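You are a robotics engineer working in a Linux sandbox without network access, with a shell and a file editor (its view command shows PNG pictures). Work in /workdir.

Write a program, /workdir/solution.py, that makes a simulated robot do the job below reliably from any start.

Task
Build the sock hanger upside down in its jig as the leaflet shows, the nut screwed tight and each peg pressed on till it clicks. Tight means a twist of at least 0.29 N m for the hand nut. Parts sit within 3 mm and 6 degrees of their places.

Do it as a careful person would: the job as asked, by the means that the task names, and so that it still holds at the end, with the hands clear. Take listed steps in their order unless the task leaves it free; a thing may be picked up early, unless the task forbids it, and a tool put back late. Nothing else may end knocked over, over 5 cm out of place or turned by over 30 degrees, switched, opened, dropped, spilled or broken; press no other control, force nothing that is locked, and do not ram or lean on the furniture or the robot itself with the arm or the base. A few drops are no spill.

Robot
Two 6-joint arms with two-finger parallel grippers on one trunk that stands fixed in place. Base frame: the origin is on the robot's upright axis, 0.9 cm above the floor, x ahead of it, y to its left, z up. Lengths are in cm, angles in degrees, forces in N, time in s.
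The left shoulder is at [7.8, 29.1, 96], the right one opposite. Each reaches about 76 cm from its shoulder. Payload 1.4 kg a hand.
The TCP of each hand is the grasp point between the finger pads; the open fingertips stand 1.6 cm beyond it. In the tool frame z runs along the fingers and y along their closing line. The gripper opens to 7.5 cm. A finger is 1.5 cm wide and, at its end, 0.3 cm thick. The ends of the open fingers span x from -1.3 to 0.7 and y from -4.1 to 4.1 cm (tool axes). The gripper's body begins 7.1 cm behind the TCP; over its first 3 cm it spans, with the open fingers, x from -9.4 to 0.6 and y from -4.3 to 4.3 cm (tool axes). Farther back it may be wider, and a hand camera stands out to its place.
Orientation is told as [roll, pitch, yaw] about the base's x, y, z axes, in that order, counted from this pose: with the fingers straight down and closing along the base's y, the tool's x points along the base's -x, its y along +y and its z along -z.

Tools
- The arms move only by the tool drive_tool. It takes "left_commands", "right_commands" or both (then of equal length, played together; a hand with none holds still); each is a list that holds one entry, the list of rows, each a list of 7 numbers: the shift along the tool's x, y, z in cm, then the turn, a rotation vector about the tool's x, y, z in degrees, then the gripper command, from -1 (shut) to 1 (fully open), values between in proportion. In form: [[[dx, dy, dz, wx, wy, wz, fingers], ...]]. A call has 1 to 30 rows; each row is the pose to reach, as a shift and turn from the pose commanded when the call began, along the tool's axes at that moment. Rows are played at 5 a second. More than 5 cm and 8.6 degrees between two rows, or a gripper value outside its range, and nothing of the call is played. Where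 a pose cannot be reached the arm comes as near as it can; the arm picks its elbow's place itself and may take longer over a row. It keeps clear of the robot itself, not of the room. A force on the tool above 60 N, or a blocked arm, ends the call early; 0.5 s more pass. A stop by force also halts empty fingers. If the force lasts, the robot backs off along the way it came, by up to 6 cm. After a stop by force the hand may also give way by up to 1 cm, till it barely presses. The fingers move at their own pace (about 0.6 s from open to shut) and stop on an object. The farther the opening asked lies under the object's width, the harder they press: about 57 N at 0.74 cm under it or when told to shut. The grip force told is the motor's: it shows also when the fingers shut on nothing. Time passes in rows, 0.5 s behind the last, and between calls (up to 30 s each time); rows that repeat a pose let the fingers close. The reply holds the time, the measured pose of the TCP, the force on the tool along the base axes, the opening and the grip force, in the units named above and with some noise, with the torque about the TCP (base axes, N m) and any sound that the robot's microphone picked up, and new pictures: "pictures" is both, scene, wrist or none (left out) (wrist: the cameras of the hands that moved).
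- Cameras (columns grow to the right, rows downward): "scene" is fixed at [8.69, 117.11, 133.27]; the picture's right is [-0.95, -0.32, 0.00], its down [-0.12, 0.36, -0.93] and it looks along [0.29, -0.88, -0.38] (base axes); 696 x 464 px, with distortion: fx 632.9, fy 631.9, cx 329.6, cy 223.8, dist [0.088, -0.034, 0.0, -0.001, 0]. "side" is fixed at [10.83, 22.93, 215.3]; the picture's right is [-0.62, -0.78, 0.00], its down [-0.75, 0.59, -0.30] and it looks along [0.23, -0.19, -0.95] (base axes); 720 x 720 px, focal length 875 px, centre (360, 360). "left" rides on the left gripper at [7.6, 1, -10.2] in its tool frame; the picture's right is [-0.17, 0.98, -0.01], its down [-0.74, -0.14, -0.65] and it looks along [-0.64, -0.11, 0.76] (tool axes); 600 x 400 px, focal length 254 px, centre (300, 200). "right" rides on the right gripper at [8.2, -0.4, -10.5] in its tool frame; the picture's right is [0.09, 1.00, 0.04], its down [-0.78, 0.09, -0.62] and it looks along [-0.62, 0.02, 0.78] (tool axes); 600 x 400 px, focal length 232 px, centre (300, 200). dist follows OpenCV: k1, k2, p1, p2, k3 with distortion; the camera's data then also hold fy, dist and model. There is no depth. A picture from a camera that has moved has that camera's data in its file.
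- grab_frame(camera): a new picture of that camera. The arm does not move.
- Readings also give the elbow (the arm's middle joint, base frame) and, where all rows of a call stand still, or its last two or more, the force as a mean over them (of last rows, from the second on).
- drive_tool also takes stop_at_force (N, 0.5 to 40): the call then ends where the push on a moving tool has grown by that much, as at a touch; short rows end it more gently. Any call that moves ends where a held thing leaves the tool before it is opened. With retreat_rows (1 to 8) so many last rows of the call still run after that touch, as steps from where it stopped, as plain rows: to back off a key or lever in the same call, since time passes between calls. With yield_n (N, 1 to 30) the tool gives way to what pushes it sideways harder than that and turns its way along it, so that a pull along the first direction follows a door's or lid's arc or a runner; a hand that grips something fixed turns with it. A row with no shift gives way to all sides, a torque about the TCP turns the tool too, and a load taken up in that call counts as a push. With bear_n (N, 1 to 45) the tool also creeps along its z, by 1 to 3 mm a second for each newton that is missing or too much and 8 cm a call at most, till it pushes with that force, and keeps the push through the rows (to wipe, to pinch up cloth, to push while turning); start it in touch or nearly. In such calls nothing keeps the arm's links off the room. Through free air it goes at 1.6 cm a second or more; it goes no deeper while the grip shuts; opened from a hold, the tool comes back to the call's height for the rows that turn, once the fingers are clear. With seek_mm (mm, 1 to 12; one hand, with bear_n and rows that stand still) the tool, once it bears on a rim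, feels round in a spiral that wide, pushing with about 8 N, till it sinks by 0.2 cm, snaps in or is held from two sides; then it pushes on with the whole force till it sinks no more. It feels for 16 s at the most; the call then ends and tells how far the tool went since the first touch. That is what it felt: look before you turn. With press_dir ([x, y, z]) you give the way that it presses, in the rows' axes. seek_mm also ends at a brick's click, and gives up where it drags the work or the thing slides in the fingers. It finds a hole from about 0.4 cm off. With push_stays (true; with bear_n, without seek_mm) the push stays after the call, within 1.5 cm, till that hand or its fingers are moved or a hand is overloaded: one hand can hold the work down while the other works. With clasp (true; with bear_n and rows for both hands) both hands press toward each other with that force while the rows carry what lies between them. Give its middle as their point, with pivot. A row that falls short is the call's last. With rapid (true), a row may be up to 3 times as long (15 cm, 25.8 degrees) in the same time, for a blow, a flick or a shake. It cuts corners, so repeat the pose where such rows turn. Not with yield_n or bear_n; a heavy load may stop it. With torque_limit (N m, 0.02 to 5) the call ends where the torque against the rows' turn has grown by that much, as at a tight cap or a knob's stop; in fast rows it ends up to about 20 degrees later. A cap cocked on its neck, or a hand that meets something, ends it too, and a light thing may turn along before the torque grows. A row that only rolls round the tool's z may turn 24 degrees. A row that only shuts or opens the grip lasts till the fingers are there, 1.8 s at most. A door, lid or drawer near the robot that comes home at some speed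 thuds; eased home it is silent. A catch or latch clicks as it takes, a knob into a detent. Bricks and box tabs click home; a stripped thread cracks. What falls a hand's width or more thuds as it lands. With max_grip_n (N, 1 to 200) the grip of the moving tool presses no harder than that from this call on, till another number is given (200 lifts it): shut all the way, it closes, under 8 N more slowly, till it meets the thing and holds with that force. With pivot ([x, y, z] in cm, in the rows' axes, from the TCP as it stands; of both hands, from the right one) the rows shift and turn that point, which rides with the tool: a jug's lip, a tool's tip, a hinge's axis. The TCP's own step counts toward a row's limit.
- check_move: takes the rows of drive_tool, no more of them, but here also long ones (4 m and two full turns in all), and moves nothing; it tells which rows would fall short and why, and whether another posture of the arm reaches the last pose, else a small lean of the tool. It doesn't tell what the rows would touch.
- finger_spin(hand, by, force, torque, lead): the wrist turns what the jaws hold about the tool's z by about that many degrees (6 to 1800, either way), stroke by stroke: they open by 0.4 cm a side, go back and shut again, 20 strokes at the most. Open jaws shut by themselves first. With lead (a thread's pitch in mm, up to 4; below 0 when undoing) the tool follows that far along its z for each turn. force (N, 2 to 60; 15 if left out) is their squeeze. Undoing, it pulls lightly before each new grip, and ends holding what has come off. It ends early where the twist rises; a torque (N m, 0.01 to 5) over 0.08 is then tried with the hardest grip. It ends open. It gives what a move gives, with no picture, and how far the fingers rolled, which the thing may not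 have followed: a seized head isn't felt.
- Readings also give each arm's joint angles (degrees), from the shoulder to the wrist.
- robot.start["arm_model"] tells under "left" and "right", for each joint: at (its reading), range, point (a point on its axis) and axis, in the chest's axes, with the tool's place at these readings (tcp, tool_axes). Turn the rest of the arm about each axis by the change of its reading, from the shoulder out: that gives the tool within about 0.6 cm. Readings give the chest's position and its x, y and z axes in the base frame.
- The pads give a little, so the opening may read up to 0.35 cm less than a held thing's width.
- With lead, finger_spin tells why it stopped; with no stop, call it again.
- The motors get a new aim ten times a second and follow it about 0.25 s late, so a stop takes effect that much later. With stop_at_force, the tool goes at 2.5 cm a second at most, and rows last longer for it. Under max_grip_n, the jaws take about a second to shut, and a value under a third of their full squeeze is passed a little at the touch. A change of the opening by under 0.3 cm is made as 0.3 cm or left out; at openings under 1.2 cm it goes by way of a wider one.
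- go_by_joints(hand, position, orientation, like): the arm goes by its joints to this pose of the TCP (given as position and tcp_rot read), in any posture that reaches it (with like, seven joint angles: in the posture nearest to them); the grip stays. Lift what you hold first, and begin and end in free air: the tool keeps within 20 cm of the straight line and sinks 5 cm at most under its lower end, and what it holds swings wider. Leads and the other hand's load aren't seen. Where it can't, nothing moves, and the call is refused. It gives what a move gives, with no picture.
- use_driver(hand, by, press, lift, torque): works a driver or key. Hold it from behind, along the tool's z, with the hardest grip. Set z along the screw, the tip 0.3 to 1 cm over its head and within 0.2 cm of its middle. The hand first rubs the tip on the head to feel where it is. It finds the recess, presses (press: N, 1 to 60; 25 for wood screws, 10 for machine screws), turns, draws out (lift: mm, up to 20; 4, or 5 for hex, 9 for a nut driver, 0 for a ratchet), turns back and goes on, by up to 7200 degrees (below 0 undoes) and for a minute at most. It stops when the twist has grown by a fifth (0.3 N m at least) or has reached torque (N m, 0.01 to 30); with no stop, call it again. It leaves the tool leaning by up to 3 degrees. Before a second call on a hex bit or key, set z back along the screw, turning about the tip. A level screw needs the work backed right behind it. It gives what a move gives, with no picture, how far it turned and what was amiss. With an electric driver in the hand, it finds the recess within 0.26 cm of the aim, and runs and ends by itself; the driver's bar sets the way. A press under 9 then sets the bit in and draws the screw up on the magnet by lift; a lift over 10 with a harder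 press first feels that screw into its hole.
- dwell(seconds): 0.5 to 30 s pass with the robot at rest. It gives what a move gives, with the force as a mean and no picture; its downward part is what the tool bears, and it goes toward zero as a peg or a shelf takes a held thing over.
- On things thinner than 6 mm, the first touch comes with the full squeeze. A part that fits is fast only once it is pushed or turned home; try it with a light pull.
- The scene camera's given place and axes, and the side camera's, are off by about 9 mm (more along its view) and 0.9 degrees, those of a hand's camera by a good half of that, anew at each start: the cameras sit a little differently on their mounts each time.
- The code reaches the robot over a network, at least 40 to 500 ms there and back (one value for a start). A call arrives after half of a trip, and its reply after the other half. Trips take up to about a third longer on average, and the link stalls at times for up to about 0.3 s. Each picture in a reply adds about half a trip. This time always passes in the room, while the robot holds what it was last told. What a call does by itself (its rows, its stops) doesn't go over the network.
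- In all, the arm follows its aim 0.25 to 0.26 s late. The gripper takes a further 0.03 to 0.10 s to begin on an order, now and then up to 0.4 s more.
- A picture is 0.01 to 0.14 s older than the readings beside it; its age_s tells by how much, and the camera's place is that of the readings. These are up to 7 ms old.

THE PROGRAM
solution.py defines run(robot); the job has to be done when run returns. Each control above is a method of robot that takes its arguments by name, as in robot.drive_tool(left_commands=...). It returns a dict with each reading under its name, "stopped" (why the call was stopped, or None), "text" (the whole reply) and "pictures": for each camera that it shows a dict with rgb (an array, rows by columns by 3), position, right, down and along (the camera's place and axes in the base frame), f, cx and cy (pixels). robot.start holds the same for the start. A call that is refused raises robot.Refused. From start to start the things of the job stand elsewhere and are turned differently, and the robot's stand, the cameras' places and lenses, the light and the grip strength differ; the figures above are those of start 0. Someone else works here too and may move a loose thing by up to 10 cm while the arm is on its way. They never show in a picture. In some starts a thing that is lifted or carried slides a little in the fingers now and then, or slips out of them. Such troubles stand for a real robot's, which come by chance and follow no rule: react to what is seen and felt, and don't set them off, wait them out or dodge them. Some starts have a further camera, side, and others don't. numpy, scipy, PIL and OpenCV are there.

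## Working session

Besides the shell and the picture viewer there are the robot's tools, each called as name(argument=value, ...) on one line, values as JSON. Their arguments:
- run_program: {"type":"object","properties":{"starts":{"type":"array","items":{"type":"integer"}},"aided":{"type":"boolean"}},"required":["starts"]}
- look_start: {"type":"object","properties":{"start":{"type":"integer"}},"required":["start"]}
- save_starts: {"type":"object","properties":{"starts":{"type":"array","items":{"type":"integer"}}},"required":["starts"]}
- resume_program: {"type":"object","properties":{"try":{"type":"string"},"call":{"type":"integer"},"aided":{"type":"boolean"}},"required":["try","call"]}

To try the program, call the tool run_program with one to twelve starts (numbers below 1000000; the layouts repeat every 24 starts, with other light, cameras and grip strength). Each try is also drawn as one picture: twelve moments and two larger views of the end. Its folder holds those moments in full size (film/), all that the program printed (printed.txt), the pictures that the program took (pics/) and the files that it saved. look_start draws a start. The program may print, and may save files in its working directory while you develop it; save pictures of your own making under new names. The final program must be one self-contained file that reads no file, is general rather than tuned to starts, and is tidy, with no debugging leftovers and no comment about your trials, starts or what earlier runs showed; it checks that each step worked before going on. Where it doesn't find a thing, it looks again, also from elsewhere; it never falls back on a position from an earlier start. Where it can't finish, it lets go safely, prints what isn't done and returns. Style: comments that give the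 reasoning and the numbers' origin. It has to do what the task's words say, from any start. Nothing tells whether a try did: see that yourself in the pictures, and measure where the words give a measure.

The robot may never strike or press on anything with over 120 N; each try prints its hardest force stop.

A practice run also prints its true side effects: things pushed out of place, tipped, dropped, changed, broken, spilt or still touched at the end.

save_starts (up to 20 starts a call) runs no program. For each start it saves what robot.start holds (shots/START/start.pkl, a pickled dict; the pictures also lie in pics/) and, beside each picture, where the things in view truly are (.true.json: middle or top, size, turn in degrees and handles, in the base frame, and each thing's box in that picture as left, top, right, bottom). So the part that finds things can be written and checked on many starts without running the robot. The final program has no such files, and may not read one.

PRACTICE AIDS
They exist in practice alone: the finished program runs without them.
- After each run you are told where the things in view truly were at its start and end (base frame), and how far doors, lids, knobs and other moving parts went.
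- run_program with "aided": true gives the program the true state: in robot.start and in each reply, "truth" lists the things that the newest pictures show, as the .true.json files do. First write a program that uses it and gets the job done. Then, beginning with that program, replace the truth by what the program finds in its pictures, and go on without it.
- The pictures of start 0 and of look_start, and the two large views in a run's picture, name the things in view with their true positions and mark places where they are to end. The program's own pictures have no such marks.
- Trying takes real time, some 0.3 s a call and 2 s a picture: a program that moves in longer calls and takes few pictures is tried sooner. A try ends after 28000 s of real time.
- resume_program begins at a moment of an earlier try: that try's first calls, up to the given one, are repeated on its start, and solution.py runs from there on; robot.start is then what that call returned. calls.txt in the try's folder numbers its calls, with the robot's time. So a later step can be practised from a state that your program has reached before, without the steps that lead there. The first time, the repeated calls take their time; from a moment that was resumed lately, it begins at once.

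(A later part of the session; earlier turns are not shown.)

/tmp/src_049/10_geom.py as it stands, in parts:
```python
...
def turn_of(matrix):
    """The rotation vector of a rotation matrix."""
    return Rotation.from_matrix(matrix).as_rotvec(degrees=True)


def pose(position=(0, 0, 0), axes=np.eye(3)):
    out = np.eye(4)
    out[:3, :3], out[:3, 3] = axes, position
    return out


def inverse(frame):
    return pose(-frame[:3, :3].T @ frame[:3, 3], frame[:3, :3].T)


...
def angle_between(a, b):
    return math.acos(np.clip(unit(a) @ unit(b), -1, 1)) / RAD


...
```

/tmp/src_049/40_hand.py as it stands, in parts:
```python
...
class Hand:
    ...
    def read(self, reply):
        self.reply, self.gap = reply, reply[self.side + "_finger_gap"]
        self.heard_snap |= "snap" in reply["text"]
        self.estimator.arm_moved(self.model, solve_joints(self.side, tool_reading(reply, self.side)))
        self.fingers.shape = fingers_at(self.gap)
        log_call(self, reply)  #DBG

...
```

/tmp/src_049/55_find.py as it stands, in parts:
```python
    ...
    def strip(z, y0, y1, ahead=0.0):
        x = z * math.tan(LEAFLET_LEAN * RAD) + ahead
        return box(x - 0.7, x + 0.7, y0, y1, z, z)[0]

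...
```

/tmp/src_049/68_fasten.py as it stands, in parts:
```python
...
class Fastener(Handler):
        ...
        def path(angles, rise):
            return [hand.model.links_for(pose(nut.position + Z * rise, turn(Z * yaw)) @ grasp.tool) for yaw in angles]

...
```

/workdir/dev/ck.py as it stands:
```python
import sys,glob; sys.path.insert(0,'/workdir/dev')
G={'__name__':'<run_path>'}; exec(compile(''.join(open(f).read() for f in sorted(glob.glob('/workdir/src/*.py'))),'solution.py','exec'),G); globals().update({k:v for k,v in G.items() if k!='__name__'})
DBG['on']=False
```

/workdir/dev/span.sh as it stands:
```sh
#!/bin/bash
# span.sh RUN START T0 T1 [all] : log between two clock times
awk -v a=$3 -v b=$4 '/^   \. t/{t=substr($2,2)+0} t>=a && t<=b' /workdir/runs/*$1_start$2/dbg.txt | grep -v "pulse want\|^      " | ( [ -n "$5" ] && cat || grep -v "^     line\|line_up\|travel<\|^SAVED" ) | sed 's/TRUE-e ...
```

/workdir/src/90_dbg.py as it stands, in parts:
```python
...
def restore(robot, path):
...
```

```bash
cd /workdir && cat dev/brief.py | head -50; cat src/68_fasten.py
```

```text
"""brief.py RUN START : one line per leg"""
import sys,re,glob
f=glob.glob(f'/workdir/runs/*{sys.argv[1]}_start{sys.argv[2]}/dbg.txt')[0]
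t=0;cur=None;out=[];v=0
def flush():
    global cur
    if cur: out.append('%4d v%-4d %s |%s'%(cur[0],cur[3],cur[1],''.join(cur[2])))
    cur=None
for l in open(f):
    m=re.match(r'   \. t(\d+)',l)
    if m: t=int(m.group(1))
    if m and cur:
        for w,c in (('thud',' THUD'),('left the tool',' LEFT'),('crack',' CRACK')):
            if w in l: cur[2].append(c)
    m=re.match(r'      v(\d+)',l)
    if m: v=int(m.group(1))
    s=re.sub(r'\s+',' ',l).strip()
    if l.startswith('PICK'):
        flush(); m=re.match(r'PICK (?:standing )?\w+ (\w+) (\w)\w+ \((\S+), \S+ (\S+), (\S+)\) \((\S+), (\S+)\) \[ ?(\S+) (\S+) .*cost (\S+) (\w+)',s)
        g=m.groups(); cur=[t,'%s %s x%.1f y%s t%s s%s/%s (%.0f,%.0f) c%s %s'%(g[0],g[1],float(g[2]),*g[3:7],float(g[7]),float(g[8]),g[9],g[10]),[],v]
    elif l.startswith(('TIGHTEN','RAKE','PUSH','RIGHT','PRESS','CHECK')): flush(); cur=[t,s[:70],[],v]
    elif l.startswith(('STOCK','CLEAR')): flush(); out.append('%4d '%t+s[:60 if l[0]=='C' else 12])
    elif l.startswith('SETBACK'):
        if cur: cur[2].append(' !'+s[8:70]); flush()
        else: out.append('%4d v%d !'%(t,v)+s[8:70])
    elif cur:
        w=s.split(' ')[0]
        c={'hover':'h','land':'l','sink':'s','lower':'w','stroke':'o','CONFIRM':'C','TIGHT':'T','pull':'U','pressed':'p','firm':'f','unpressed':'-'}.get(w)
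        if c: cur[2].append(c)
        if w=='press' and s.endswith('True'): cur[2].append('(%s)'%s.split()[1])
        if w=='laid': cur[2].append(s.split()[1][0])
flush(); print('\n'.join(out))

# ---------------------------------------------------------------------------
# Fastening: the nut's thread and the pegs' snaps
# ---------------------------------------------------------------------------

class Fastener(Handler):
    # In N cm: what the task asks, and what is aimed at, since the reading scatters. Once the nut is down, a step
    # of 14 degrees adds 10 to 30, and the thread bears over 140.
    ASKED, TIGHT = 29, 62
    tight_fit = True  # of the pegs, till one has snapped home under a light push

    def grips_on(self, seat, low, high, width):
        """The ways to grip a round part on its seat: a hand, a grasp, and its longest clockwise run of yaws."""
        grips, middle = [], seat.pose(self.scale)[:3, 3]
        for tilt, hand in itertools.product((0, 12, 24, 34, 42, 49, 56), self.hands):
            if grips and tilt > max(grips[0][1].tilt, 42):  # leaning farther than needed weakens the push
                break
            grasp, runs = Grasp(0, low, high, 0, tilt, width, 0), [[]]
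            for yaw in range(180, -180, -7):
                tool = pose(middle, turn(Z * yaw)) @ grasp.tool
                links = hand.model.links_for(np.array([tool, nudged(tool, Z * 4.5)]))
                if joint_room(links).min() > 4 and self.cost_at(hand, links[0], width + SPARE, self.obstacles(hand, seat.part)) < 3:
                    runs[-1].append(yaw)
                else:
                    runs.append([])
            if any(runs):
                grips.append((hand, grasp, max(runs, key=len)))
        if not grips:
            raise Setback(f"no hand reaches the {seat.part.kind}")
        return grips

    def watch(self, hand, seat):
        """See how far down a part on its seat has come; tells whether it showed."""
        self.estimator.loosen(seat.part, doubt((0.02, 0.02, 0.15), 0.2))
        self.rattle(3)
        return self.look(hand, [self.jig, self.hub, seat.base, seat.part])[-1]

    def tighten(self, seat):
        """Screw the nut down stroke by stroke. The tool has to lean to reach it, so it swings about the screw."""
        nut = seat.part
        hand, grasp, yaws = max(self.grips_on(seat, 0.4, 1.3, 2 * NUT_RADIUS), key=lambda grip: len(grip[2]) - 8 * grip[1].cost)
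        opening = grasp.width * self.scale + 1.5 * SPARE
        dbg("TIGHTEN", hand.side, grasp.label, yaws[0], yaws[-1])  #DBG

        def path(angles, rise):
            return [hand.model.links_for(pose(nut.position + Z * rise, turn(Z * yaw)) @ grasp.tool) for yaw in angles]

        self.travel(hand, path(yaws, 3.5)[0], opening, picture=True)
        # The wrist feels this share of the twist, on top of what it reads at each step while the nut runs freely.
        share, idle, strains = math.cos(grasp.tilt * RAD), np.full(len(yaws[2::2]), 15.0), []
        for _ in range(11 * 360 // (7 * len(yaws))):  # the thread is about eight turns long
            self.watch(hand, seat)
            dbg("  stroke", self.miss(nut, seat), truth_of(nut, self.scale))  #DBG
            tool = pose(nut.position, turn(Z * yaws[0])) @ grasp.tool
            hand.settle(tool, within=0.16)
            self.shut(hand, nut, grasp, tool)
            felt = hand.wring(path(yaws[2::2], -0.1), idle + share * self.TIGHT)
            hand.grip(opening)
            strains += [twist for twist in (felt - idle) / share if twist > self.ASKED]
            idle = np.fmin(idle, felt + 3)
            # Slippery pads slide round the nut before the aim is reached: a dozen steps above what is asked will do.
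            if len(strains) > 12 or max(strains, default=0) > self.TIGHT:
                hand.move(nudged(hand.model.pose, Z * 3.5), picture=True)
                self.watch(hand, seat)
                dbg("  TIGHT", self.miss(nut, seat), truth_of(nut, self.scale), np.round(strains))  #DBG
                return self.miss(nut, seat)[2] < 0.4
            hand.follow(path(yaws[2 * np.isfinite(felt).sum()::-1], 0.2), picture=True)
        return False

    def click(self, hand, peg, leans=(0,)):
        """Press a peg that stands on its stud, harder each time, till it snaps home; tells whether it did."""
        joints, start, foot = hand.model.joints, hand.model.pose, peg.position
        # Push fits take up to 38 N, and about four fifths of the commanded force get past the joints' friction.
        pushes = [(force, hand.strongest_push(foot, force, leans)) for force in np.geomspace(9, 50, 16)]
        with contextlib.suppress(Setback):
            for force, offset in pushes:
                if hand.heard_snap:
                    self.tight_fit = force > 24
                if offset is None or hand.heard_snap or hand.strayed or norm((hand.model.pose - start)[:3, 3]) > 3.5:
                    break
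                hand.play([joints + offset])
                hand.strayed = force > 14 and hand.reply[hand.side + "_force"][2] < force / 2  # the robot has dropped the command
                dbg("  press %.0f" % force, hand.reply[hand.side + "_force"], (hand.model.pose - start)[:3, 3], hand.heard_snap)  #DBG
        return hand.heard_snap

    def drag(self, leg):
        """How far the held peg has drawn its stud along, if the hanger shows tipped and turned that way."""
        peg, base = leg.part, leg.seat.base
        to_base, to_stud = carried(base.position, self.hub.position), carried(peg.position, base.position)[:3]
        play = to_base @ doubt((0.1, 0.1, 0.5), (2, 2, 4)) @ to_base.T
        guess = play @ to_stud.T @ np.linalg.solve(to_stud @ play @ to_stud.T + 0.2**2 * np.eye(3), self.miss(peg, leg.seat) - Z * 0.5)
        fit = self.fit(leg.hand, leg.hand.picture(), base, play, guess)
        dbg("  drag", to_stud @ fit.change[:6], "%.2f" % fit.support)  #DBG
        return to_stud @ fit.change[:6] * (fit.support > 0.7)

    def clings(self, leg):
        """Whether the held peg stays on its stud when it is lifted a little and drawn aside, with about 4 N.

        The hub's seat is 8 mm deep, so the hanger can't come far along; the soft arm gives way instead.
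        """
        hand, peg = leg.hand, leg.part
        hand.relax()
        hand.lift(peg.position, 0.65)
        step = np.eye(6)[0] * 1.6 / norm((peg.position - MOUNT[hand.side])[:2]) / RAD
        step = min(step, -step, key=lambda step: self.cost_at(hand, hand.model.links + step, hand.gap, self.obstacles(hand)))
        for _ in range(2):  # one that stands as high as the stud's top may be held there by friction: draw again
            hand.jog(step)
            miss = self.sight(leg) - self.drag(leg)
            dbg("  pull", miss, truth_of(peg, self.scale), "BASE", truth_of(leg.seat.base, self.scale))  #DBG
            if norm(miss[:2]) > 0.7 or not 0.8 < miss[2] < 2:
                break
        return norm(miss[:2]) < 0.7 and miss[2] < 2

    def plug(self, leg):
        """Get the held peg onto its stud and press it; tells whether it has clicked.

        The socket grips the stud at once, the harder the deeper, and short of the click it stands 3 to 7 mm high.
        A loose fit shows that it has found the stud by giving way to 8 N, a tight one only to the full push,
        or by not lifting off.
        """
        hand, peg, landed = leg.hand, leg.part, None
        hand.heard_snap = False

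        def sunk(miss, low, high):
            return norm(miss[:2]) < 0.5 and low < miss[2] < high

        def pressed(low, high):
            dbg("  sink", self.miss(peg, leg.seat), truth_of(peg, self.scale))  #DBG
            if self.click(hand, peg):
                return True
            hand.relax()
            miss = self.sight(leg)
            dbg("  pressed" if sunk(miss, low, high) else "  unpressed", miss, truth_of(peg, self.scale))  #DBG
            return sunk(miss, low, high)

        def stuck():
            if not hand.heard_snap:
                if not self.clings(leg):
                    return False
                hand.move(landed, free=False)
                self.rattle(5)
            return pressed(-0.25, top - 0.1)

        try:
            for level, top in self.landings(leg, 0.14):
                landed = hand.model.pose
                promising = level + 0.1 if self.tight_fit else max(top, level) - 0.15
                found = not hand.heard_snap and level > -0.25 and sunk(self.push(leg, 8, 2.5), -0.25, promising)
                if found and pressed(top - STUD_HEIGHT * self.scale + 0.28, max(top - 0.4, level - 0.25)) or stuck():
                    break
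        except Setback:
            if landed is None or not stuck():  # or else the hanger would be carried off
                raise
        return hand.heard_snap

    def press_home(self, seat):
        """A level tool presses with only 20 N; for more, grip the peg anew from above, with the fingertips on its socket."""
        peg = seat.part
        hand, grasp, yaws = min(self.grips_on(seat, 1.5, 4.2, 2 * PEG_RADIUS), key=lambda grip: grip[1].cost + 1 / len(grip[2]))
        yaw, opening = yaws[len(yaws) // 2], grasp.width * self.scale + 2 * SPARE
        dbg("PRESS", hand.side, grasp.label, yaws[0], yaws[-1])  #DBG

        def tool(rise):  # a loose peg may lean on its stud
            return pose(peg.position, turn(swing(Z, peg.pose[:3, 2])) @ turn(Z * yaw)) @ pose(Z * rise) @ grasp.tool

        self.travel(hand, hand.model.links_for(tool(5.5)), opening, picture=True)
        self.watch(hand, seat)
        hand.settle(tool(4.5), within=0.3)
        hand.settle(tool(0), within=0.16)
        self.shut(hand, peg, grasp, tool(0))
        aside = self.miss(peg, seat) * (1, 1, 0)
        dbg("  aside", aside, truth_of(peg, self.scale), "BASE", truth_of(seat.base, self.scale))  #DBG
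        if angle_between(peg.pose[:3, 2], Z) > 4 or norm(aside) > 0.15:  # set it upright and over the stud's middle
            peg.frame = pose(peg.position - aside, turn(swing(peg.pose[:3, 2], Z)) @ peg.pose[:3, :3])
            hand.move(tool(0), free=False)
            hand.settle(tool(0), within=0.12)
        hand.heard_snap = False
        self.click(hand, peg, range(0, 25, 3))
        hand.relax()
        hand.grip(opening)
        hand.move(nudged(hand.model.pose, Z * 5.5), picture=True)
        return self.watch(hand, seat) and norm(self.miss(peg, seat)) < 0.15 or hand.heard_snap
```

```bash
cd /workdir && dev/span.sh 049 66 2664 2800 | grep -v "pulse\|sink<" | cut -c1-170 | head -70
```

```text
 . t2664.0 r move<let_go [35.86 -16.45 78.77] lag [-0.2 -0.9 -0.8 1. 0. -0. ] F [-0.9, 0.1, -6.6] gap 2.3 
 laid True T [0.5 0.35 -0.06] tilt 93/93 foot [73.1, 74.9]
PICK peg blue right (2.85, -0.47, 0, -32) (0, 0) [35.87 -13.59 74.18] cost 1.3 seat
 . t2668.0 r move<settle [36.32 -16.11 77.17] lag [-0.4 2.2 -0.8 -0.8 -1.2 -1. ] F [-3.8, 0.4, 4.5] gap 2.8 
 . t2671.1 r move<pick [36.11 -16.14 75.38] lag [0.3 1.7 -0.8 -1.2 -1.3 -1. ] F [-4.4, -0.7, 3.8] gap 2.8 
 at grasp err [0.02 -0.01 0.04] T [0.42 0.38 -0.08] tilt 93/92 foot [73.1, 74.9]
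 . t2674.7 r grip<shut<pick [35.99 -16.17 75.4 ] lag [-0.2 0.6 -0.1 -0.2 0.1 -0.4] F [1.2, -0.8, 0.7] gap 1.01 
 . t2676.4 r move<pick [35.96 -16.17 79.01] lag [-0.1 -0.5 -1. 1.1 -0. -0.1] F [-1.3, 0.7, -5.2] gap 1.01 
 lifted gap 1.01 T [0.56 0.33 -0.04] tilt 90/91 foot [76.9, 78.5]
 . t2686.4 r move<landings [42.85 -18.54 85.56] lag [0.2 2. -1.1 -0.9 -0.8 -1.4] F [-5.2, -1.1, 3.3] gap 1.01 
 hover [0.28 0.14 1.74] T [0.51 0.34 -0.09] tilt 5/5 foot [82.6, 88.0]
 . t2691.5 r land<landings<plug [42.62 -18.62 84.63] lag [-0.1 2.7 -0.2 1. -0.6 -0.2] F [-6.1, -1.2, 6.9] gap 1.01 
 land [0.15 0.07 0.79] want [0. 0. 0.87] T [0.49 0.34 -0.04] tilt 4/4 foot [81.8, 87.0]
 . t2698.9 r relax<clings<stuck [42.8 -18.52 84.66] lag [-0.1 0.8 0.2 -0.4 -0.1 -0.1] F [0.2, -3.1, 3.1] gap 1.01 
 . t2699.8 r jog<lift<clings [42.94 -18.56 85.09] lag [-0. -1. 0.1 -0.5 0.2 -0.1] F [4.5, -0.1, -3.9] gap 1.01 
 . t2700.8 r jog<clings<stuck [42.73 -17.79 85.05] lag [1. 0.3 -0.1 0.1 0.6 -0.3] F [2.3, -2.7, -0.8] gap 1.01 
 drag [-0.84 0.79 0.76] 0.63
 pull [0.2 1.01 1.27] T [0.53 0.22 -0.1 ] tilt 5/6 foot [82.1, 87.5] BASE TRUE-est [0.04 1.19 0.42] tilt 0/4 yaw -129.0/-123 foot [80.6, 82.7]
 . t2702.8 r move<landings [42.72 -17.56 85.62] lag [0.3 -1. -0.9 1.5 0.4 -0.1] F [0.5, 0.9, -7.7] gap 1.01 
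 . t2704.1 r move<landings [42.43 -18.77 85.08] lag [-0.4 1.7 -1.6 2.1 -0. -1.2] F [-8.0, 1.8, 1.1] gap 1.01 
 hover [-0.2 -0.08 1.15] T [0.49 0.36 -0.1 ] tilt 4/4 foot [82.1, 87.4]
 . t2710.4 r land<landings<plug [42.56 -18.74 84.62] lag [-0.1 2.7 -0.2 1. -0.6 -0.2] F [-8.2, -0.9, 8.4] gap 1.01 
 land [0.07 0.02 0.8 ] want [-0.06 -0.09 0.82] T [0.51 0.31 -0.05] tilt 4/5 foot [81.7, 87.0]
 . t2717.8 r relax<clings<stuck [42.74 -18.75 84.71] lag [0.1 0.9 0. -0.3 -0.1 -0.1] F [-0.9, -0.2, 0.6] gap 1.01 
 . t2718.8 r jog<lift<clings [43.06 -18.79 85.79] lag [-0. -0.1 0.1 -0.5 0.2 -0.1] F [4.1, 0.3, -3.1] gap 1.01 
 . t2719.7 r jog<clings<stuck [42.65 -17.53 85.78] lag [0.4 0.4 -0.1 0.1 0.3 -0.4] F [2.0, -2.3, -1.3] gap 1.01 
 drag [0.06 0.02 0.66] 0.05
 pull [0.06 1.29 1.96] T [0.47 0.41 -0.09] tilt 6/7 foot [82.8, 88.2] BASE TRUE-est [0.2 1.21 0.42] tilt 0/4 yaw -128.0/-123 foot [80.6, 82.7]
 . t2721.8 r move<landings [42.63 -18.7 85.28] lag [-0.6 1.9 -1.3 1.6 -1.1 -1.2] F [-7.5, 2.5, 1.2] gap 1.01 
 hover [-0.09 0.08 1.38] T [0.49 0.44 -0.13] tilt 4/4 foot [82.3, 87.6]
 . t2727.0 r land<landings<plug [42.67 -18.47 84.61] lag [-0.1 2.8 -0.2 1.1 -0.8 -0.1] F [-7.6, -1.6, 7.4] gap 1.01 
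 land [0.07 0.32 0.77] want [0.12 0.27 0.82] T [0.49 0.34 -0.03] tilt 4/4 foot [81.8, 87.0]
 . t2734.4 r relax<clings<stuck [42.85 -18.49 84.7 ] lag [0.1 0.8 0. -0.1 -0.1 -0.2] F [-3.2, -1.3, 2.9] gap 1.01 
 . t2735.4 r jog<lift<clings [42.96 -18.57 85.04] lag [0. -1.2 -0. -0.3 0.1 -0.1] F [3.6, 1.4, -5.3] gap 1.01 
 . t2736.3 r jog<clings<stuck [42.8 -17.86 85.02] lag [1.2 0.3 -0.2 0.4 0.7 -0.4] F [1.0, -2.9, -0.1] gap 1.01 
 drag [-0.93 0.83 0.77] 0.63
 pull [0.11 0.9 1.11] T [0.52 0.34 -0.06] tilt 4/5 foot [82.1, 87.4] BASE TRUE-est [0. 1.21 0.42] tilt 0/4 yaw -129.0/-123 foot [80.6, 82.7]
 . t2738.2 r move<landings [42.74 -17.81 85.88] lag [0.5 -0.6 -1.2 1.4 0.4 -0.2] F [-1.0, -1.1, -5.6] gap 1.01 
 . t2739.3 r move<landings [42.68 -18.79 85.26] lag [-0.5 1.7 -1.4 1.8 -1. -1.2] F [-7.8, 1.5, -0.2] gap 1.01 
 hover [0.01 0.03 1.37] T [0.54 0.38 -0.12] tilt 4/4 foot [82.3, 87.6]
 . t2745.6 r land<landings<plug [42.46 -18.89 84.67] lag [-0.1 3. -0.3 1.1 -0.5 -0.2] F [-6.3, -0.3, 7.3] gap 1.01 
 land [-0.04 -0.17 0.78] want [-0.11 -0.19 0.82] T [0.44 0.38 -0.03] tilt 4/4 foot [81.8, 87.0]
 . t2753.0 r relax<clings<stuck [42.65 -18.75 84.7 ] lag [-0.1 0.8 0.1 -0.3 -0. -0.1] F [-1.7, -2.7, 2.8] gap 1.01 
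 . t2753.8 r jog<lift<clings [42.85 -18.77 85.34] lag [-0. -0.8 -0.1 -0.2 0.2 -0.2] F [4.3, 0.2, -3.4] gap 1.01 
 . t2754.8 r jog<clings<stuck [42.69 -17.75 85.37] lag [0.6 0.4 -0.2 0.6 0.9 -0.4] F [3.1, -2.7, -0.5] gap 1.01 
 drag [-0.91 0.87 0.79] 0.68
 pull [0.13 0.93 1.51] T [0.49 0.38 -0.05] tilt 5/6 foot [82.4, 87.7] BASE TRUE-est [0.03 1.3 0.42] tilt 0/4 yaw -129.0/-123 foot [80.6, 82.7]
 . t2756.7 r move<landings [42.67 -17.74 85.67] lag [0.2 -0.9 -1.1 1.6 0.6 -0.1] F [-0.5, -1.2, -5.9] gap 1.01 
 . t2758.0 r move<landings [42.38 -18.5 85.28] lag [-0.7 2. -1.7 1.9 1.4 -1.6] F [-8.1, 1.7, 1.1] gap 1.01 
 hover [-0.28 0.19 1.33] T [0.55 0.4 -0.09] tilt 4/4 foot [82.3, 87.5]
 . t2762.9 r land<landings<plug [42.69 -18.32 84.67] lag [0. 2.9 -0.4 1.2 -0.7 -0.2] F [-6.6, -0.5, 7.1] gap 1.01 
 land [0.13 0.45 0.79] want [0.22 0.39 0.82] T [0.46 0.38 -0.04] tilt 4/5 foot [81.8, 87.0]
 . t2770.2 r relax<clings<stuck [42.75 -18.18 84.72] lag [-0.2 0.9 -0.1 -0.1 0. -0.2] F [1.3, -1.0, -1.0] gap 1.01 
 . t2771.1 r jog<lift<clings [43.07 -18.17 85.81] lag [-0.1 -0.1 -0.1 -0.2 0.3 -0.2] F [4.2, -0.7, -4.0] gap 1.01 
 . t2772.1 r jog<clings<stuck [42.55 -16.59 85.82] lag [-0. 0.4 -0.1 0.2 0.2 -0.4] F [4.2, -0.2, -1.1] gap 1.01 
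 drag [-0.2 0.35 0.77] 0.07
 pull [-0.05 2.2 1.93] T [0.51 0.39 -0.08] tilt 6/7 foot [82.8, 88.2] BASE TRUE-est [0.14 1.2 0.42] tilt 0/4 yaw -128.0/-123 foot [80.6, 82.7]
 . t2774.4 r move<landings [42.58 -18.62 85.35] lag [-0.8 -0.5 -1.4 1.7 -0.7 -1.5] F [0.3, 1.4, -6.2] gap 1.01 
 hover [-0.08 0.15 1.46] T [0.5 0.47 -0.12] tilt 4/4 foot [82.4, 87.7]
 . t2777.1 r land<landings<plug [42.6 -18.7 84.68] lag [-0.2 2.7 -0.2 1.4 -0.5 -0.2] F [-6.2, 0.0, 6.6] gap 1.01 
 land [-0.05 0.03 0.74] want [-0.05 0.02 0.82] T [0.51 0.38 -0. ] tilt 4/4 foot [81.8, 87.1]
 . t2784.5 r relax<clings<stuck [42.67 -18.55 84.71] lag [0.1 0.9 0. -0.3 -0.1 0. ] F [-1.7, -0.5, 0.2] gap 1.01 
 . t2785.4 r jog<lift<clings [42.81 -18.58 85.18] lag [-0. -1. -0.1 -0.2 0.2 -0.1] F [2.4, 0.2, -5.4] gap 1.01 
 . t2786.4 r jog<clings<stuck [42.65 -17.81 85.14] lag [0.9 0.3 -0.3 0.6 1. -0.5] F [1.5, -3.3, -1.2] gap 1.01 
 drag [-0.92 0.88 0.77] 0.64
 pull [0.07 0.82 1.22] T [0.48 0.36 -0.09] tilt 5/5 foot [82.2, 87.5] BASE TRUE-est [0.12 1.32 0.41] tilt 0/4 yaw -129.0/-123 foot [80.6, 82.7]
 . t2788.3 r move<landings [42.67 -17.64 85.97] lag [0.1 -0.5 -1.1 1.5 0.6 -0.1] F [0.1, -0.2, -6.3] gap 1.01 
 . t2789.3 r relax<clings<stuck [42.6 -17.69 85.87] lag [-0.1 0.4 -0.3 -0.2 0.4 -0.4] F [1.3, 0.9, -1.3] gap 1.01 
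 . t2790.2 r jog<lift<clings [42.71 -17.67 86.42] lag [-0.1 -0.9 -0.1 -0.2 0.2 -0.1] F [3.6, 0.8, -4.4] gap 1.01 
 . t2791.1 r jog<clings<stuck [42.14 -16.07 86.41] lag [0.1 0.3 -0.3 0.3 0.3 -0.5] F [1.1, -0.1, 0.0] gap 1.01 
```

```bash
cd /workdir && grep -n "BASE" runs/049_start66/dbg.txt | sed 's/TRUE-est.*BASE/BASE/' | awk 'NR%3==1' | cut -c1-140 | head -24; awk '/\. t2686.4/{p=1} p&&/^      v/{print; n++} n>26{exit}' runs/049_start66/dbg.txt | cut -c1-130; sed -n 60,180p src/35_estimator.py
```

```text
2739:  pull [0.83 1.43 0.95] BASE TRUE-est [0.28 0.33 0.05] tilt 0/0 yaw 52.0/53 foot [80.6, 82.7]
3203:  pull [ 0.11 -1.29  1.96] BASE TRUE-est [0.94 0.   0.68] tilt 0/6 yaw -120.0/-126 foot [80.6, 82.7]
3427:  pull [ 0.9  -2.49  2.28] BASE TRUE-est [0.77 0.06 0.69] tilt 0/6 yaw -121.0/-126 foot [80.6, 82.7]
3888:  pull [-0.68  1.75  2.08] BASE TRUE-est [0.82 0.16 0.66] tilt 0/6 yaw -120.0/-125 foot [80.6, 82.7]
4416:  aside [-0.02 -0.01  0.  ] BASE TRUE-est [0.29 0.52 0.02] tilt 0/1 yaw -32.0/-32 foot [80.6, 82.7]
4752:  pull [-0.16  1.57  1.71] BASE TRUE-est [0.46 0.78 0.44] tilt 0/5 yaw -123.0/-123 foot [80.6, 82.7]
5059:  pull [-0.46  1.39  1.79] BASE TRUE-est [0.42 0.85 0.47] tilt 0/5 yaw -125.0/-123 foot [80.6, 82.7]
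5264:  pull [-0.65  2.23  2.45] BASE TRUE-est [0.24 0.97 0.47] tilt 0/4 yaw -127.0/-123 foot [80.6, 82.7]
5544:  pull [0.92 0.29 0.81] BASE TRUE-est [0.05 1.21 0.5 ] tilt 0/5 yaw -129.0/-123 foot [80.6, 82.7]
5786:  pull [ 1.33 -0.78 -0.4 ] BASE TRUE-est [-0.03  1.24  0.5 ] tilt 0/5 yaw -130.0/-123 foot [80.6, 82.7]
6043:  pull [ 1.18 -0.4   0.32] BASE TRUE-est [0.1  1.21 0.45] tilt 0/4 yaw -129.0/-123 foot [80.6, 82.7]
6366:  pull [ 1.27 -0.39  0.23] BASE TRUE-est [0.17 1.3  0.44] tilt 0/4 yaw -130.0/-123 foot [80.6, 82.7]
6559:  pull [0.14 1.22 2.62] BASE TRUE-est [0.15 1.31 0.42] tilt 0/4 yaw -129.0/-123 foot [80.6, 82.7]
6953:  pull [1.19 0.02 0.69] BASE TRUE-est [0.03 1.14 0.42] tilt 0/4 yaw -128.0/-122 foot [80.6, 82.7]
7202:  pull [ 0.49 -1.76 -0.2 ] BASE TRUE-est [0.01 1.09 0.44] tilt 0/4 yaw -128.0/-123 foot [80.6, 82.7]
7434:  pull [0.06 1.29 1.96] BASE TRUE-est [0.2  1.21 0.42] tilt 0/4 yaw -128.0/-123 foot [80.6, 82.7]
7649:  pull [-0.05  2.2   1.93] BASE TRUE-est [0.14 1.2  0.42] tilt 0/4 yaw -128.0/-123 foot [80.6, 82.7]
7926:  pull [-0.5   1.91  1.83] BASE TRUE-est [0.1  1.33 0.53] tilt 0/4 yaw -128.0/-123 foot [80.6, 82.7]
8186:  pull [ 1.27 -0.79 -0.45] BASE TRUE-est [-0.06  1.35  0.55] tilt 0/4 yaw -130.0/-123 foot [80.6, 82.7]
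8410:  aside [-0.01 -0.01  0.  ] BASE TRUE-est [0.39 1.11 0.64] tilt 0/5 yaw -127.0/-123 foot [80.6, 82.8]
      v707 peg blue sup 0.80 out 96 shown 0.40 sur 0.5 [ 0.02  0.02 -0.01  0.2  -0.09  0.04 -0.  ]
      v707 hub white sup 0.52 out 78 shown 0.38 sur 0.6 [-0.   -0.05 -0.05  0.    0.08 -0.04  0.  ]
      v707 arm teal sup 0.70 out 130 shown 0.50 sur 0.9 [ 0.   -0.06 -0.04 -0.13  0.03 -0.15 -0.  ]
      v707 disc orange sup 0.73 out 34 shown 0.37 sur 0.4 [-0.02  0.02 -0.    0.    0.02 -0.02 -0.  ]
      v707 peg yellow sup 0.85 out 34 shown 0.41 sur 0.3 [ 0.01 -0.01 -0.02 -0.06  0.01 -0.04 -0.  ]
      v707 peg blue sup 0.00 out 22 shown 0.26 sur 0.0 [-0. -0.  0.  0.  0.  0.  0.]
      v707 peg blue sup 0.76 out 120 shown 1.00 sur 0.8 [ 0.01 -0.05  0.01  0.06  0.01  0.14 -0.  ]
      v707 peg yellow sup 0.89 out 103 shown 0.94 sur 0.5 [-0.02  0.01  0.01  0.01 -0.   -0.09  0.  ]
      v707 peg yellow sup 0.00 out 58 shown 0.36 sur 0.0 [-0. -0.  0.  0.  0.  0.  0.]
      v707 peg yellow sup 0.94 out 116 shown 0.97 sur 0.6 [-0.03 -0.02 -0.    0.   -0.    0.14 -0.  ]
      v707 arm teal sup 0.02 out 110 shown 0.59 sur 0.9 [-0.05  0.   -0.04  0.14 -0.12  0.58 -0.  ]
      v707 nut dark sup 0.85 out 27 shown 0.34 sur 0.5 [ 0.01 -0.01 -0.01 -0.02  0.01  0.12  0.  ]
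      v707 arm teal sup 0.94 out 170 shown 0.72 sur 1.0 [-0.02 -0.04 -0.03 -0.13  0.03  0.16 -0.  ]
      v708 peg blue sup 0.92 out 96 shown 0.41 sur 0.5 [ 0.    0.02  0.    0.22 -0.21 -0.04 -0.  ]
      v708 hub white sup 0.37 out 93 shown 0.38 sur 1.2 [-0.08 -0.02 -0.13 -0.01  0.22 -0.07  0.  ]
      v708 arm teal sup 0.62 out 143 shown 0.56 sur 1.4 [-0.07  0.07 -0.12 -0.11  0.12  0.21 -0.  ]
      v708 disc orange sup 0.75 out 34 shown 0.37 sur 0.7 [-0.04  0.03 -0.01 -0.02  0.04 -0.02 -0.  ]
      v708 peg yellow sup 0.94 out 24 shown 0.30 sur 1.1 [-0.08  0.06 -0.03 -0.06  0.04  0.25 -0.  ]
      v708 peg blue sup 0.75 out 109 shown 0.96 sur 0.8 [ 0.02  0.06 -0.03  0.09  0.1   0.42 -0.  ]
      v708 peg yellow sup 0.85 out 101 shown 0.93 sur 0.5 [-0.03  0.01 -0.01 -0.    0.01 -0.07 -0.  ]
      v708 peg yellow sup 0.00 out 41 shown 0.25 sur 0.0 [ 0. -0. -0. -0.  0.  0.  0.]
      v708 peg yellow sup 0.92 out 118 shown 0.97 sur 0.5 [-0.01 -0.01 -0.02 -0.05 -0.01  0.1  -0.  ]
      v708 arm teal sup 0.00 out 88 shown 0.53 sur 0.0 [ 0. -0. -0.  0. -0.  0. -0.]
      v708 nut dark sup 0.94 out 21 shown 0.27 sur 0.4 [-0.01  0.01  0.    0.01  0.01 -0.11 -0.  ]
      v708 arm teal sup 0.91 out 173 shown 0.72 sur 1.1 [-0.02 -0.04 -0.05 -0.15 -0.01  0.12  0.  ]
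      v709 peg blue sup 0.88 out 94 shown 0.40 sur 0.4 [ 0.01  0.01  0.    0.28 -0.1  -0.17 -0.  ]
      v709 hub white sup 0.46 out 100 shown 0.42 sur 2.8 [-0.14 -0.03 -0.21  0.03  0.31 -0.07  0.  ]

def carried(point, pivot):
    """Shift and turn at point that follow from a shift and a turn at pivot."""
    out = np.eye(6)
    out[:3, 3:] = -cross_matrix(point - pivot) * RAD
    return out


class Estimator:
    def __init__(self):
        self.scale = 1.0
        self.covariance = np.array([[0.04**2]])  # sizes differ "by some percent"
        self.arms, self.things, self.spare_slots = [], [], []

    def grow(self, deviations):
        first = len(self.covariance)
        self.covariance = np.pad(self.covariance, (0, len(deviations)))
        slot = np.arange(first, first + len(deviations))
        self.covariance[slot, slot] = np.square(deviations)
        return slot

    def add_arm(self, side, camera_on_tool):
        self.arms.append(ArmModel(side, camera_on_tool, self.grow(ArmModel.DEVIATIONS)))
        return self.arms[-1]

    def arm_moved(self, arm, joints):
        """New readings: the stray errors are forgotten by how far the joints went or turned back."""
        step = joints - arm.joints
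        lag = np.clip(arm.lag + step / 0.17, -1, 1)
        kept = np.exp(-np.abs(step) / 3 - np.abs(lag - arm.lag) / 4 - np.abs(step).max() / 20)
        slot = arm.slot[arm.STRAY]
        self.covariance[slot, :] *= kept[:, None]
        self.covariance[:, slot] *= kept
        self.covariance[slot, slot] += (1 - kept**2) * arm.DEVIATIONS[arm.STRAY]**2
        arm.errors[arm.STRAY] *= kept
        # No model is exact, so a little of all else is forgotten too.
        self.covariance[arm.slot, arm.slot] += (1 - kept.min()) * (0.01 * arm.DEVIATIONS)**2
        self.covariance[0, 0] += (1 - kept.min()) * 0.0003**2
        arm.joints, arm.lag = joints, lag
        arm.refresh()

    def put(self, thing, covariance, on=None):
        """Enter a thing anew, with this doubt of its pose on top of the doubt of what it rests on."""
        if thing not in self.things:
            thing.slot = self.spare_slots.pop() if self.spare_slots else self.grow(np.zeros(6))
            self.things.append(thing)
        self.covariance[thing.slot, :] = self.covariance[:, thing.slot] = 0
        if on is not None:
            link = np.zeros((6, len(self.covariance)))
            link[:, on.slot] = carried(thing.position, on.position)
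            link[:3, 0] = (thing.position - on.position) / self.scale * (1 if thing.mounted else Z)
            shared = link @ self.covariance
            self.covariance[thing.slot, :], self.covariance[:, thing.slot] = shared, shared.T
            self.covariance[np.ix_(thing.slot, thing.slot)] = shared @ link.T
        self.loosen(thing, covariance)

    def loosen(self, thing, covariance):
        self.covariance[np.ix_(thing.slot, thing.slot)] += covariance

    def loosen_together(self, things, pivot, covariance):
        slots = np.concatenate([thing.slot for thing in things])
        link = np.vstack([carried(thing.position, pivot) for thing in things])
        self.covariance[np.ix_(slots, slots)] += link @ covariance @ link.T

    def forget(self, thing):
        self.things.remove(thing)
        self.spare_slots.append(thing.slot)
        thing.slot = None

    def link(self, arm, thing):
        """How the errors of the state show as a thing's shift, turn and size before an arm's camera."""
        out = np.zeros((7, len(self.covariance)))
        at, tool = thing.position, np.kron(np.eye(2), arm.pose[:3, :3])
        out[6, 0] = thing.scales
        out[:6, arm.slot[arm.CAMERA]] = -carried(at, arm.camera[:3, 3]) @ tool
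        if thing.slot is not None:
            out[:6, thing.slot] = np.eye(6) if thing.holder is None else np.kron(np.eye(2), thing.holder.pose[:3, :3])
        for model, sign in ((arm, -1), (thing.holder, 1)):
            if model is not None:
                by_joint = jacobian(model.side, model.joints, at) @ model.terms(model.joints, model.lag)
                out[:6, model.slot[model.MOUNT]] += sign * carried(at, MOUNT[model.side])
                out[:6, model.slot[model.JOINTS]] += sign * by_joint
        return out

    def fit(self, arm, picture, thing, others, slack=np.zeros((6, 6)), guess=()):
        """Fit a thing without believing the result yet; slack widens the search, guess shifts its start."""
        picture.pose = arm.camera
        link = self.link(arm, thing)
        prior = link @ self.covariance @ link.T + np.pad(slack, (0, 1))
        eye, sizes = picture.pose[:3, 3], {True: self.scale, False: 1.0}
        middle = apply(thing.pose, thing.shape.middle * sizes[thing.scales]) - eye
        near = []
        for other in others:
            offset = apply(other.pose, other.shape.middle * sizes[other.scales]) - eye
            foot = middle * np.clip(offset @ middle / (middle @ middle), 0, 1)
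            if other is not thing and norm(offset - foot) < 1.1 * (other.shape.radius + thing.shape.radius) + 1:
                near.append(other)
        return Fit(picture, thing, self.scale, prior, near, thing.tints.get(arm.side), guess)

    def believe(self, arm, fit, scatter):
        """The Kalman update with a fit's evidence, in information form; scatter weakens the evidence."""
        thing, link = fit.thing, self.link(arm, fit.thing)
        shared = self.covariance @ link.T
        gain = shared @ np.linalg.inv(scatter * np.eye(7) + fit.information @ link @ shared)
        change = gain @ fit.pull
        self.covariance -= gain @ fit.information @ shared.T
        self.covariance = (self.covariance + self.covariance.T) / 2
        self.scale += change[0]
        for model in self.arms:
            model.errors += change[model.slot]
            model.refresh()
        for other in self.things:
            other.frame = nudged(other.frame, change[other.slot[:3]], change[other.slot[3:]])
        fit.picture.pose = arm.camera
        if thing.material in COLOURS and len(fit.inside) > 10:
            hue, saturation, _ = hsv(fit.picture.sample(fit.inside[None]))
            usual = COLOURS[thing.material][0]
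            seen = np.array([usual + np.median(angle_gap(hue, usual)), np.median(saturation)])
            thing.tints[arm.side] = 0.7 * thing.tints.get(arm.side, seen) + 0.3 * seen
```

```bash
cd /workdir && cat > dev/t_seat.py <<'EOF'
import glob,os,sys
exec(open('/workdir/dev/ck.py').read())
for r in sys.argv[1:]:
    last=None
    for f in sorted(glob.glob('runs/%s/*.pkl'%r),key=lambda f:[os.path.basename(f).startswith(m) for m in ('red','blue','yellow','dark','orange','teal')]+[f]):
        if 'stock' in f or 'teal' in f and '4' not in os.path.basename(f): continue
        W,=restore(None,f)
        out=[]
        for s in W.seats['teal']:
            d=inverse(s.pose(W.scale))@s.part.pose
            out.append('%s z%.2f'%(turn_of(d[:3,:3]).round(0).astype(int),d[2,3]))
        print(r[-2:],os.path.basename(f)[:-4].ljust(9),*out,'hub %.1f'%angle_between(W.hub.pose[:3,2],Z))
EOF
python dev/t_seat.py 049_start66; python dev/t_seat.py 049_start{57,59,60,63,64,65,67} 048_start* | grep "red1"
```

```text
66 teal4.0   [0 0 0] z0.01 [0 0 0] z0.00 [-1  5 -2] z-0.51 [0 0 0] z0.01 hub 0.1
66 orange1.0 [-1  0  1] z0.04 [0 0 1] z0.07 [-1  5 -1] z-0.51 [0 0 1] z0.01 hub 0.1
66 dark0.5   [-1  0  1] z0.03 [0 0 0] z0.07 [-1  5 -1] z-0.52 [0 0 1] z0.01 hub 0.1
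66 dark1.0   [-1  0  1] z0.03 [0 0 0] z0.07 [-1  5 -1] z-0.52 [0 0 1] z0.01 hub 0.5
66 yellow1.0 [-1  0  0] z0.03 [0 0 0] z0.09 [-1  5 -1] z-0.52 [0 0 1] z0.01 hub 0.4
66 yellow2.0 [-1  0  0] z0.03 [0 0 0] z0.06 [-1  5 -1] z-0.53 [0 0 1] z0.01 hub 0.1
66 yellow3.0 [-1  0 -1] z0.01 [0 0 0] z0.08 [3 3 2] z-0.33 [1 0 1] z-0.01 hub 0.3
66 yellow4.0 [-1  0 -1] z0.02 [0 0 1] z0.07 [4 2 2] z-0.34 [1 0 2] z-0.00 hub 0.1
66 blue0.5   [-1  0 -1] z0.02 [0 0 1] z0.07 [3 2 2] z-0.33 [1 0 1] z0.01 hub 0.1
66 blue1.0   [-1  0 -1] z0.02 [0 0 1] z0.07 [3 2 2] z-0.34 [1 0 1] z0.01 hub 0.1
66 blue2.0   [-1  0 -1] z0.01 [0 0 1] z0.03 [3 3 1] z-0.38 [1 0 2] z-0.01 hub 0.7
66 blue2.5   [-1  0 -1] z0.01 [0 0 1] z0.04 [4 1 0] z-0.27 [1 0 2] z-0.02 hub 0.5
66 blue3.0   [-1  0 -1] z0.01 [0 0 1] z0.04 [4 1 0] z-0.25 [1 0 2] z-0.02 hub 0.6
66 blue4.0   [-1  0 -1] z0.01 [0 0 2] z0.02 [4 1 0] z-0.26 [1 0 2] z-0.02 hub 0.1
66 red0.0    [-1  0 -1] z0.01 [0 0 2] z0.02 [4 1 0] z-0.25 [1 0 2] z-0.02 hub 0.0
66 red1.0    [-1  0  0] z0.02 [0 0 2] z0.05 [4 1 0] z-0.18 [1 0 2] z-0.02 hub 0.2
57 red1.0    [0 0 2] z-0.01 [-1  0  0] z0.05 [0 0 1] z0.04 [0 0 1] z-0.03 hub 0.1
59 red1.0    [-1  0  0] z0.00 [0 0 0] z0.05 [0 0 0] z0.04 [0 0 1] z-0.01 hub 0.2
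60 red1.0    [-1  0 -2] z0.01 [-1  0 -1] z0.03 [ 1  0 -1] z0.08 [0 0 0] z0.05 hub 0.0
63 red1.0    [0 0 0] z0.03 [-1  0  1] z0.01 [ 0  0 -1] z0.01 [0 0 0] z0.02 hub 0.3
64 red1.0    [-1  0 -1] z0.04 [-1  0  1] z0.02 [1 0 0] z0.03 [ 0  0 -1] z0.00 hub 0.2
65 red1.0    [-1  0  0] z0.05 [-1  0  0] z-0.01 [1 0 2] z0.02 [0 0 2] z0.00 hub 0.3
67 red1.0    [-1  0 -1] z0.04 [ 0  0 -1] z0.01 [ 1  0 -1] z0.02 [ 0  0 -2] z0.04 hub 0.2
t* red1.0    [-1  0  1] z0.02 [0 0 1] z0.03 [0 0 2] z0.04 [0 0 1] z0.01 hub 0.1
t* red1.0    [-2  0  2] z0.02 [-1  0  0] z0.02 [ 1  0 -2] z0.05 [0 0 1] z0.00 hub 0.1
t* red1.0    [0 0 0] z0.02 [-1  0  1] z0.04 [1 0 0] z0.03 [1 0 1] z0.01 hub 0.2
t* red1.0    [ 0  0 -1] z0.01 [0 0 0] z0.05 [0 0 0] z0.04 [0 0 0] z0.02 hub 0.4
t* red1.0    [ 0  0 -2] z0.02 [0 0 0] z0.06 [0 0 0] z0.02 [0 0 0] z0.03 hub 0.3
t* red1.0    [-1  0 -1] z0.03 [ 0  0 -1] z0.04 [ 1  0 -1] z0.04 [1 0 0] z0.02 hub 0.2
```

```bash
cd /workdir && grep CONFIRM runs/049_start66/dbg.txt | head -5 | cut -c1-150; echo; cat runs/04[6-9]*/dbg.txt | grep CONFIRM | python -c "
import sys,re
for l in sys.stdin:
    m=re.match(r'  CONFIRM (\S+)/(\S+) (\S+)/(\S+) shift (\S+)',l); a,b,c,d,s=map(float,m.groups())
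    if b>0.7 and d>c+0.12: print(l.strip()[:150])
"; cat runs/04[6-9]*/dbg.txt | grep -c CONFIRM
```

```text
  CONFIRM 0.95/0.89 0.78/0.70 shift 0.83 TRUE-est [0.56 0.51 0.1 ] tilt 0/0 yaw -35.0/-35 foot [80.7, 82.7]
  CONFIRM 0.94/0.92 0.74/0.77 shift 0.17 TRUE-est [0.28 0.65 0.11] tilt 0/0 yaw 56.0/54 foot [80.7, 82.7]
  CONFIRM 0.74/0.95 0.47/0.60 shift 0.18 TRUE-est [0.39 0.25 0.11] tilt 0/0 yaw -124.0/-125 foot [80.7, 82.7]
  CONFIRM 0.99/0.99 0.84/0.87 shift 0.23 TRUE-est [0.14 0.34 0.08] tilt 0/0 yaw 146.0/145 foot [80.7, 82.7]
  CONFIRM 1.00/0.99 0.87/0.88 shift 0.20 TRUE-est [0.37 0.34 0.14] tilt 0/0 yaw 146.0/-80 foot [81.8, 82.6]

CONFIRM 0.79/0.92 0.57/0.75 shift 0.35 TRUE-est [0.48 0.37 0.23] tilt 3/0 yaw 145.0/143 foot [81.8, 87.0]
CONFIRM 0.63/0.77 0.52/0.71 shift 0.35 TRUE-est [ 0.45 -0.26 -0.15] tilt 5/0 yaw -87.0/-88 foot [84.0, 89.8]
CONFIRM 0.51/0.94 0.41/0.66 shift 0.48 TRUE-est [0.32 0.6  0.11] tilt 5/0 yaw -84.0/-84 foot [83.3, 88.7]
CONFIRM 0.54/0.93 0.35/0.65 shift 0.40 TRUE-est [-0.68  0.26  0.14] tilt 6/1 yaw -70.0/-94 foot [83.8, 89.4]
CONFIRM 0.60/0.86 0.41/0.57 shift 0.94 TRUE-est [0.29 0.17 0.22] tilt 90/0 yaw -126.0/-124 foot [80.9, 83.6]
CONFIRM 0.09/0.92 0.15/0.62 shift 1.34 TRUE-est [0.28 0.15 0.19] tilt 90/0 yaw -126.0/-124 foot [80.9, 83.6]
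CONFIRM 0.48/0.83 0.38/0.60 shift 0.67 TRUE-est [-0.11  0.14  0.2 ] tilt 90/0 yaw -126.0/-124 foot [80.9, 83.6]
CONFIRM 0.66/0.92 0.55/0.71 shift 0.30 TRUE-est [ 0.18 -0.9  -0.32] tilt 1/1 yaw -115.0/63 foot [83.2, 88.8]
CONFIRM 0.74/0.95 0.47/0.60 shift 0.18 TRUE-est [0.39 0.25 0.11] tilt 0/0 yaw -124.0/-125 foot [80.7, 82.7]
377
```

```bash
cd /workdir && dev/span.sh 049 57 285 440 | grep -E "^ (land|sink|lifted|hover)" | cut -c1-130 | awk 'NR<14 || NR%5==0'; echo; dev/span.sh 049 57 1576 1720 | grep -E "^ (land|sink|lifted|pull)" | sed 's/foot \[[^]]*\]//g' | cut -c1-150 | head -9; echo;  dev/span.sh 049 65 791 940 | grep -E "^ (land|sink|lifted|pull)" | sed 's/foot \[[^]]*\]//g'| cut -c1-150 | head -9
```

```text
 lifted gap 1.4 T [0.64 -0.26 0.04] tilt 1/0 foot [76.9, 79.0]
 hover [0.14 0.06 1.71] T [0.29 -0.61 -0.11] tilt 2/0 foot [82.2, 84.7]
 land [0.06 -0.02 0.87] want [0. 0. 1.01] T [0.33 -0.4 -0.16] tilt 2/5 foot [80.9, 83.3]
 sink [0.06 -0.03 0.84] T [0.34 -0.46 -0.11] tilt 1/5 foot [80.9, 83.3]
 hover [0.13 -0.04 1.52] T [0.39 -0.44 -0.21] tilt 7/0 foot [81.4, 85.0]
 land [0.06 -0.02 1.01] want [-0.04 -0.01 0.96] T [0.35 -0.54 -0.19] tilt 7/0 foot [80.9, 84.5]
 land [0.03 -0.06 0.97] want [-0.04 -0.02 0.96] T [0.42 -0.47 -0.19] tilt 7/1 foot [80.9, 84.6]
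 land [0.02 -0.08 0.91] want [-0.04 0.03 0.97] T [0.39 -0.42 -0.18] tilt 7/1 foot [80.9, 84.5]
 land [0. -0.09 0.89] want [-0.09 -0.07 0.96] T [0.39 -0.4 -0.19] tilt 7/1 foot [80.9, 84.5]
 sink [-0.01 -0.1 0.84] T [0.39 -0.37 -0.12] tilt 6/1 foot [80.9, 84.4]
 land [-0.02 -0.11 0.82] want [-0.01 0.06 0.96] T [0.39 -0.37 -0.21] tilt 6/1 foot [80.9, 84.4]
 sink [-0.03 -0.12 0.76] T [0.4 -0.37 -0.14] tilt 6/1 foot [80.9, 84.3]
 land [-0.08 -0.12 1.42] want [-0.09 -0.04 0.96] T [0.4 -0.41 -0.23] tilt 6/2 foot [81.5, 84.9]
 land [-0.05 -0.08 1.31] want [-0.01 0.06 0.96] T [0.47 -0.29 -0.19] tilt 4/0 foot [81.5, 84.5]

 lifted gap 1.01 T [0.27 -0.66 -0.01] tilt 93/86 
 land [0.14 0.08 1.21] want [0. 0. 0.88] T [0.16 -0.31 -0.25] tilt 7/3 
 pull [-0.62 1.26 1.99] T [0.23 -0.36 -0.26] tilt 6/3  BASE TRUE-est [0.37 -0.49 -0.08] tilt 0/0 yaw -123.0/-123 
 land [-0.07 0. 1.24] want [-0.04 0.04 1.21] T [0.14 -0.28 -0.28] tilt 8/1 
 pull [-1.03 1.27 1.57] T [0.22 -0.32 -0.21] tilt 8/1  BASE TRUE-est [0.42 -0.45 -0.08] tilt 0/0 yaw -123.0/-123 
 land [-0.01 0.03 1.25] want [-0.02 0.05 1.23] T [0.18 -0.24 -0.28] tilt 9/0 
 pull [-0.79 1.31 2.08] T [0.2 -0.33 -0.3 ] tilt 8/1  BASE TRUE-est [0.36 -0.51 -0.07] tilt 0/0 yaw -123.0/-122 
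 land [-0.08 0.04 1.25] want [-0.06 0.15 1.24] T [0.18 -0.25 -0.28] tilt 9/1 
 pull [-1.1 1.57 2.22] T [0.21 -0.27 -0.23] tilt 8/1  BASE TRUE-est [0.39 -0.45 -0.07] tilt 0/0 yaw -122.0/-122 

 lifted gap 1.09 T [-0.57 -0.45 0.08] tilt 92/92 
 land [0.35 0.24 1.01] want [0. 0. 0.92] T [-0.27 -0.37 0.19] tilt 1/1 
 pull [-0.46 1.91 1.09] T [-0.25 -0.33 0.21] tilt 1/2  BASE TRUE-est [0.27 -0.73 0.18] tilt 0/1 yaw 44.0/48 
 land [0.02 0.2 1.03] want [-0. -0. 1.01] T [-0.21 -0.35 0.17] tilt 1/0 
 pull [-0.75 1.78 1.84] T [-0.23 -0.43 0.18] tilt 1/2  BASE TRUE-est [0.31 -0.78 0.19] tilt 0/1 yaw 44.0/49 
 land [-0.01 0.02 1.03] want [-0.13 -0.03 1.02] T [-0.26 -0.45 0.18] tilt 2/1 
 pull [-0.73 1.6 1.74] T [-0.25 -0.4 0.18] tilt 0/2  BASE TRUE-est [0.31 -0.79 0.19] tilt 0/1 yaw 44.0/48 
 land [-0.43 -0.38 0.91] want [-0.25 -0.08 1.03] T [-0.31 -0.45 0.21] tilt 3/1 
 land [-0.65 -0.37 0.09] want [-0.25 -0.11 1.02] T [-0.29 -0.41 0.1 ] tilt 3/2 
```

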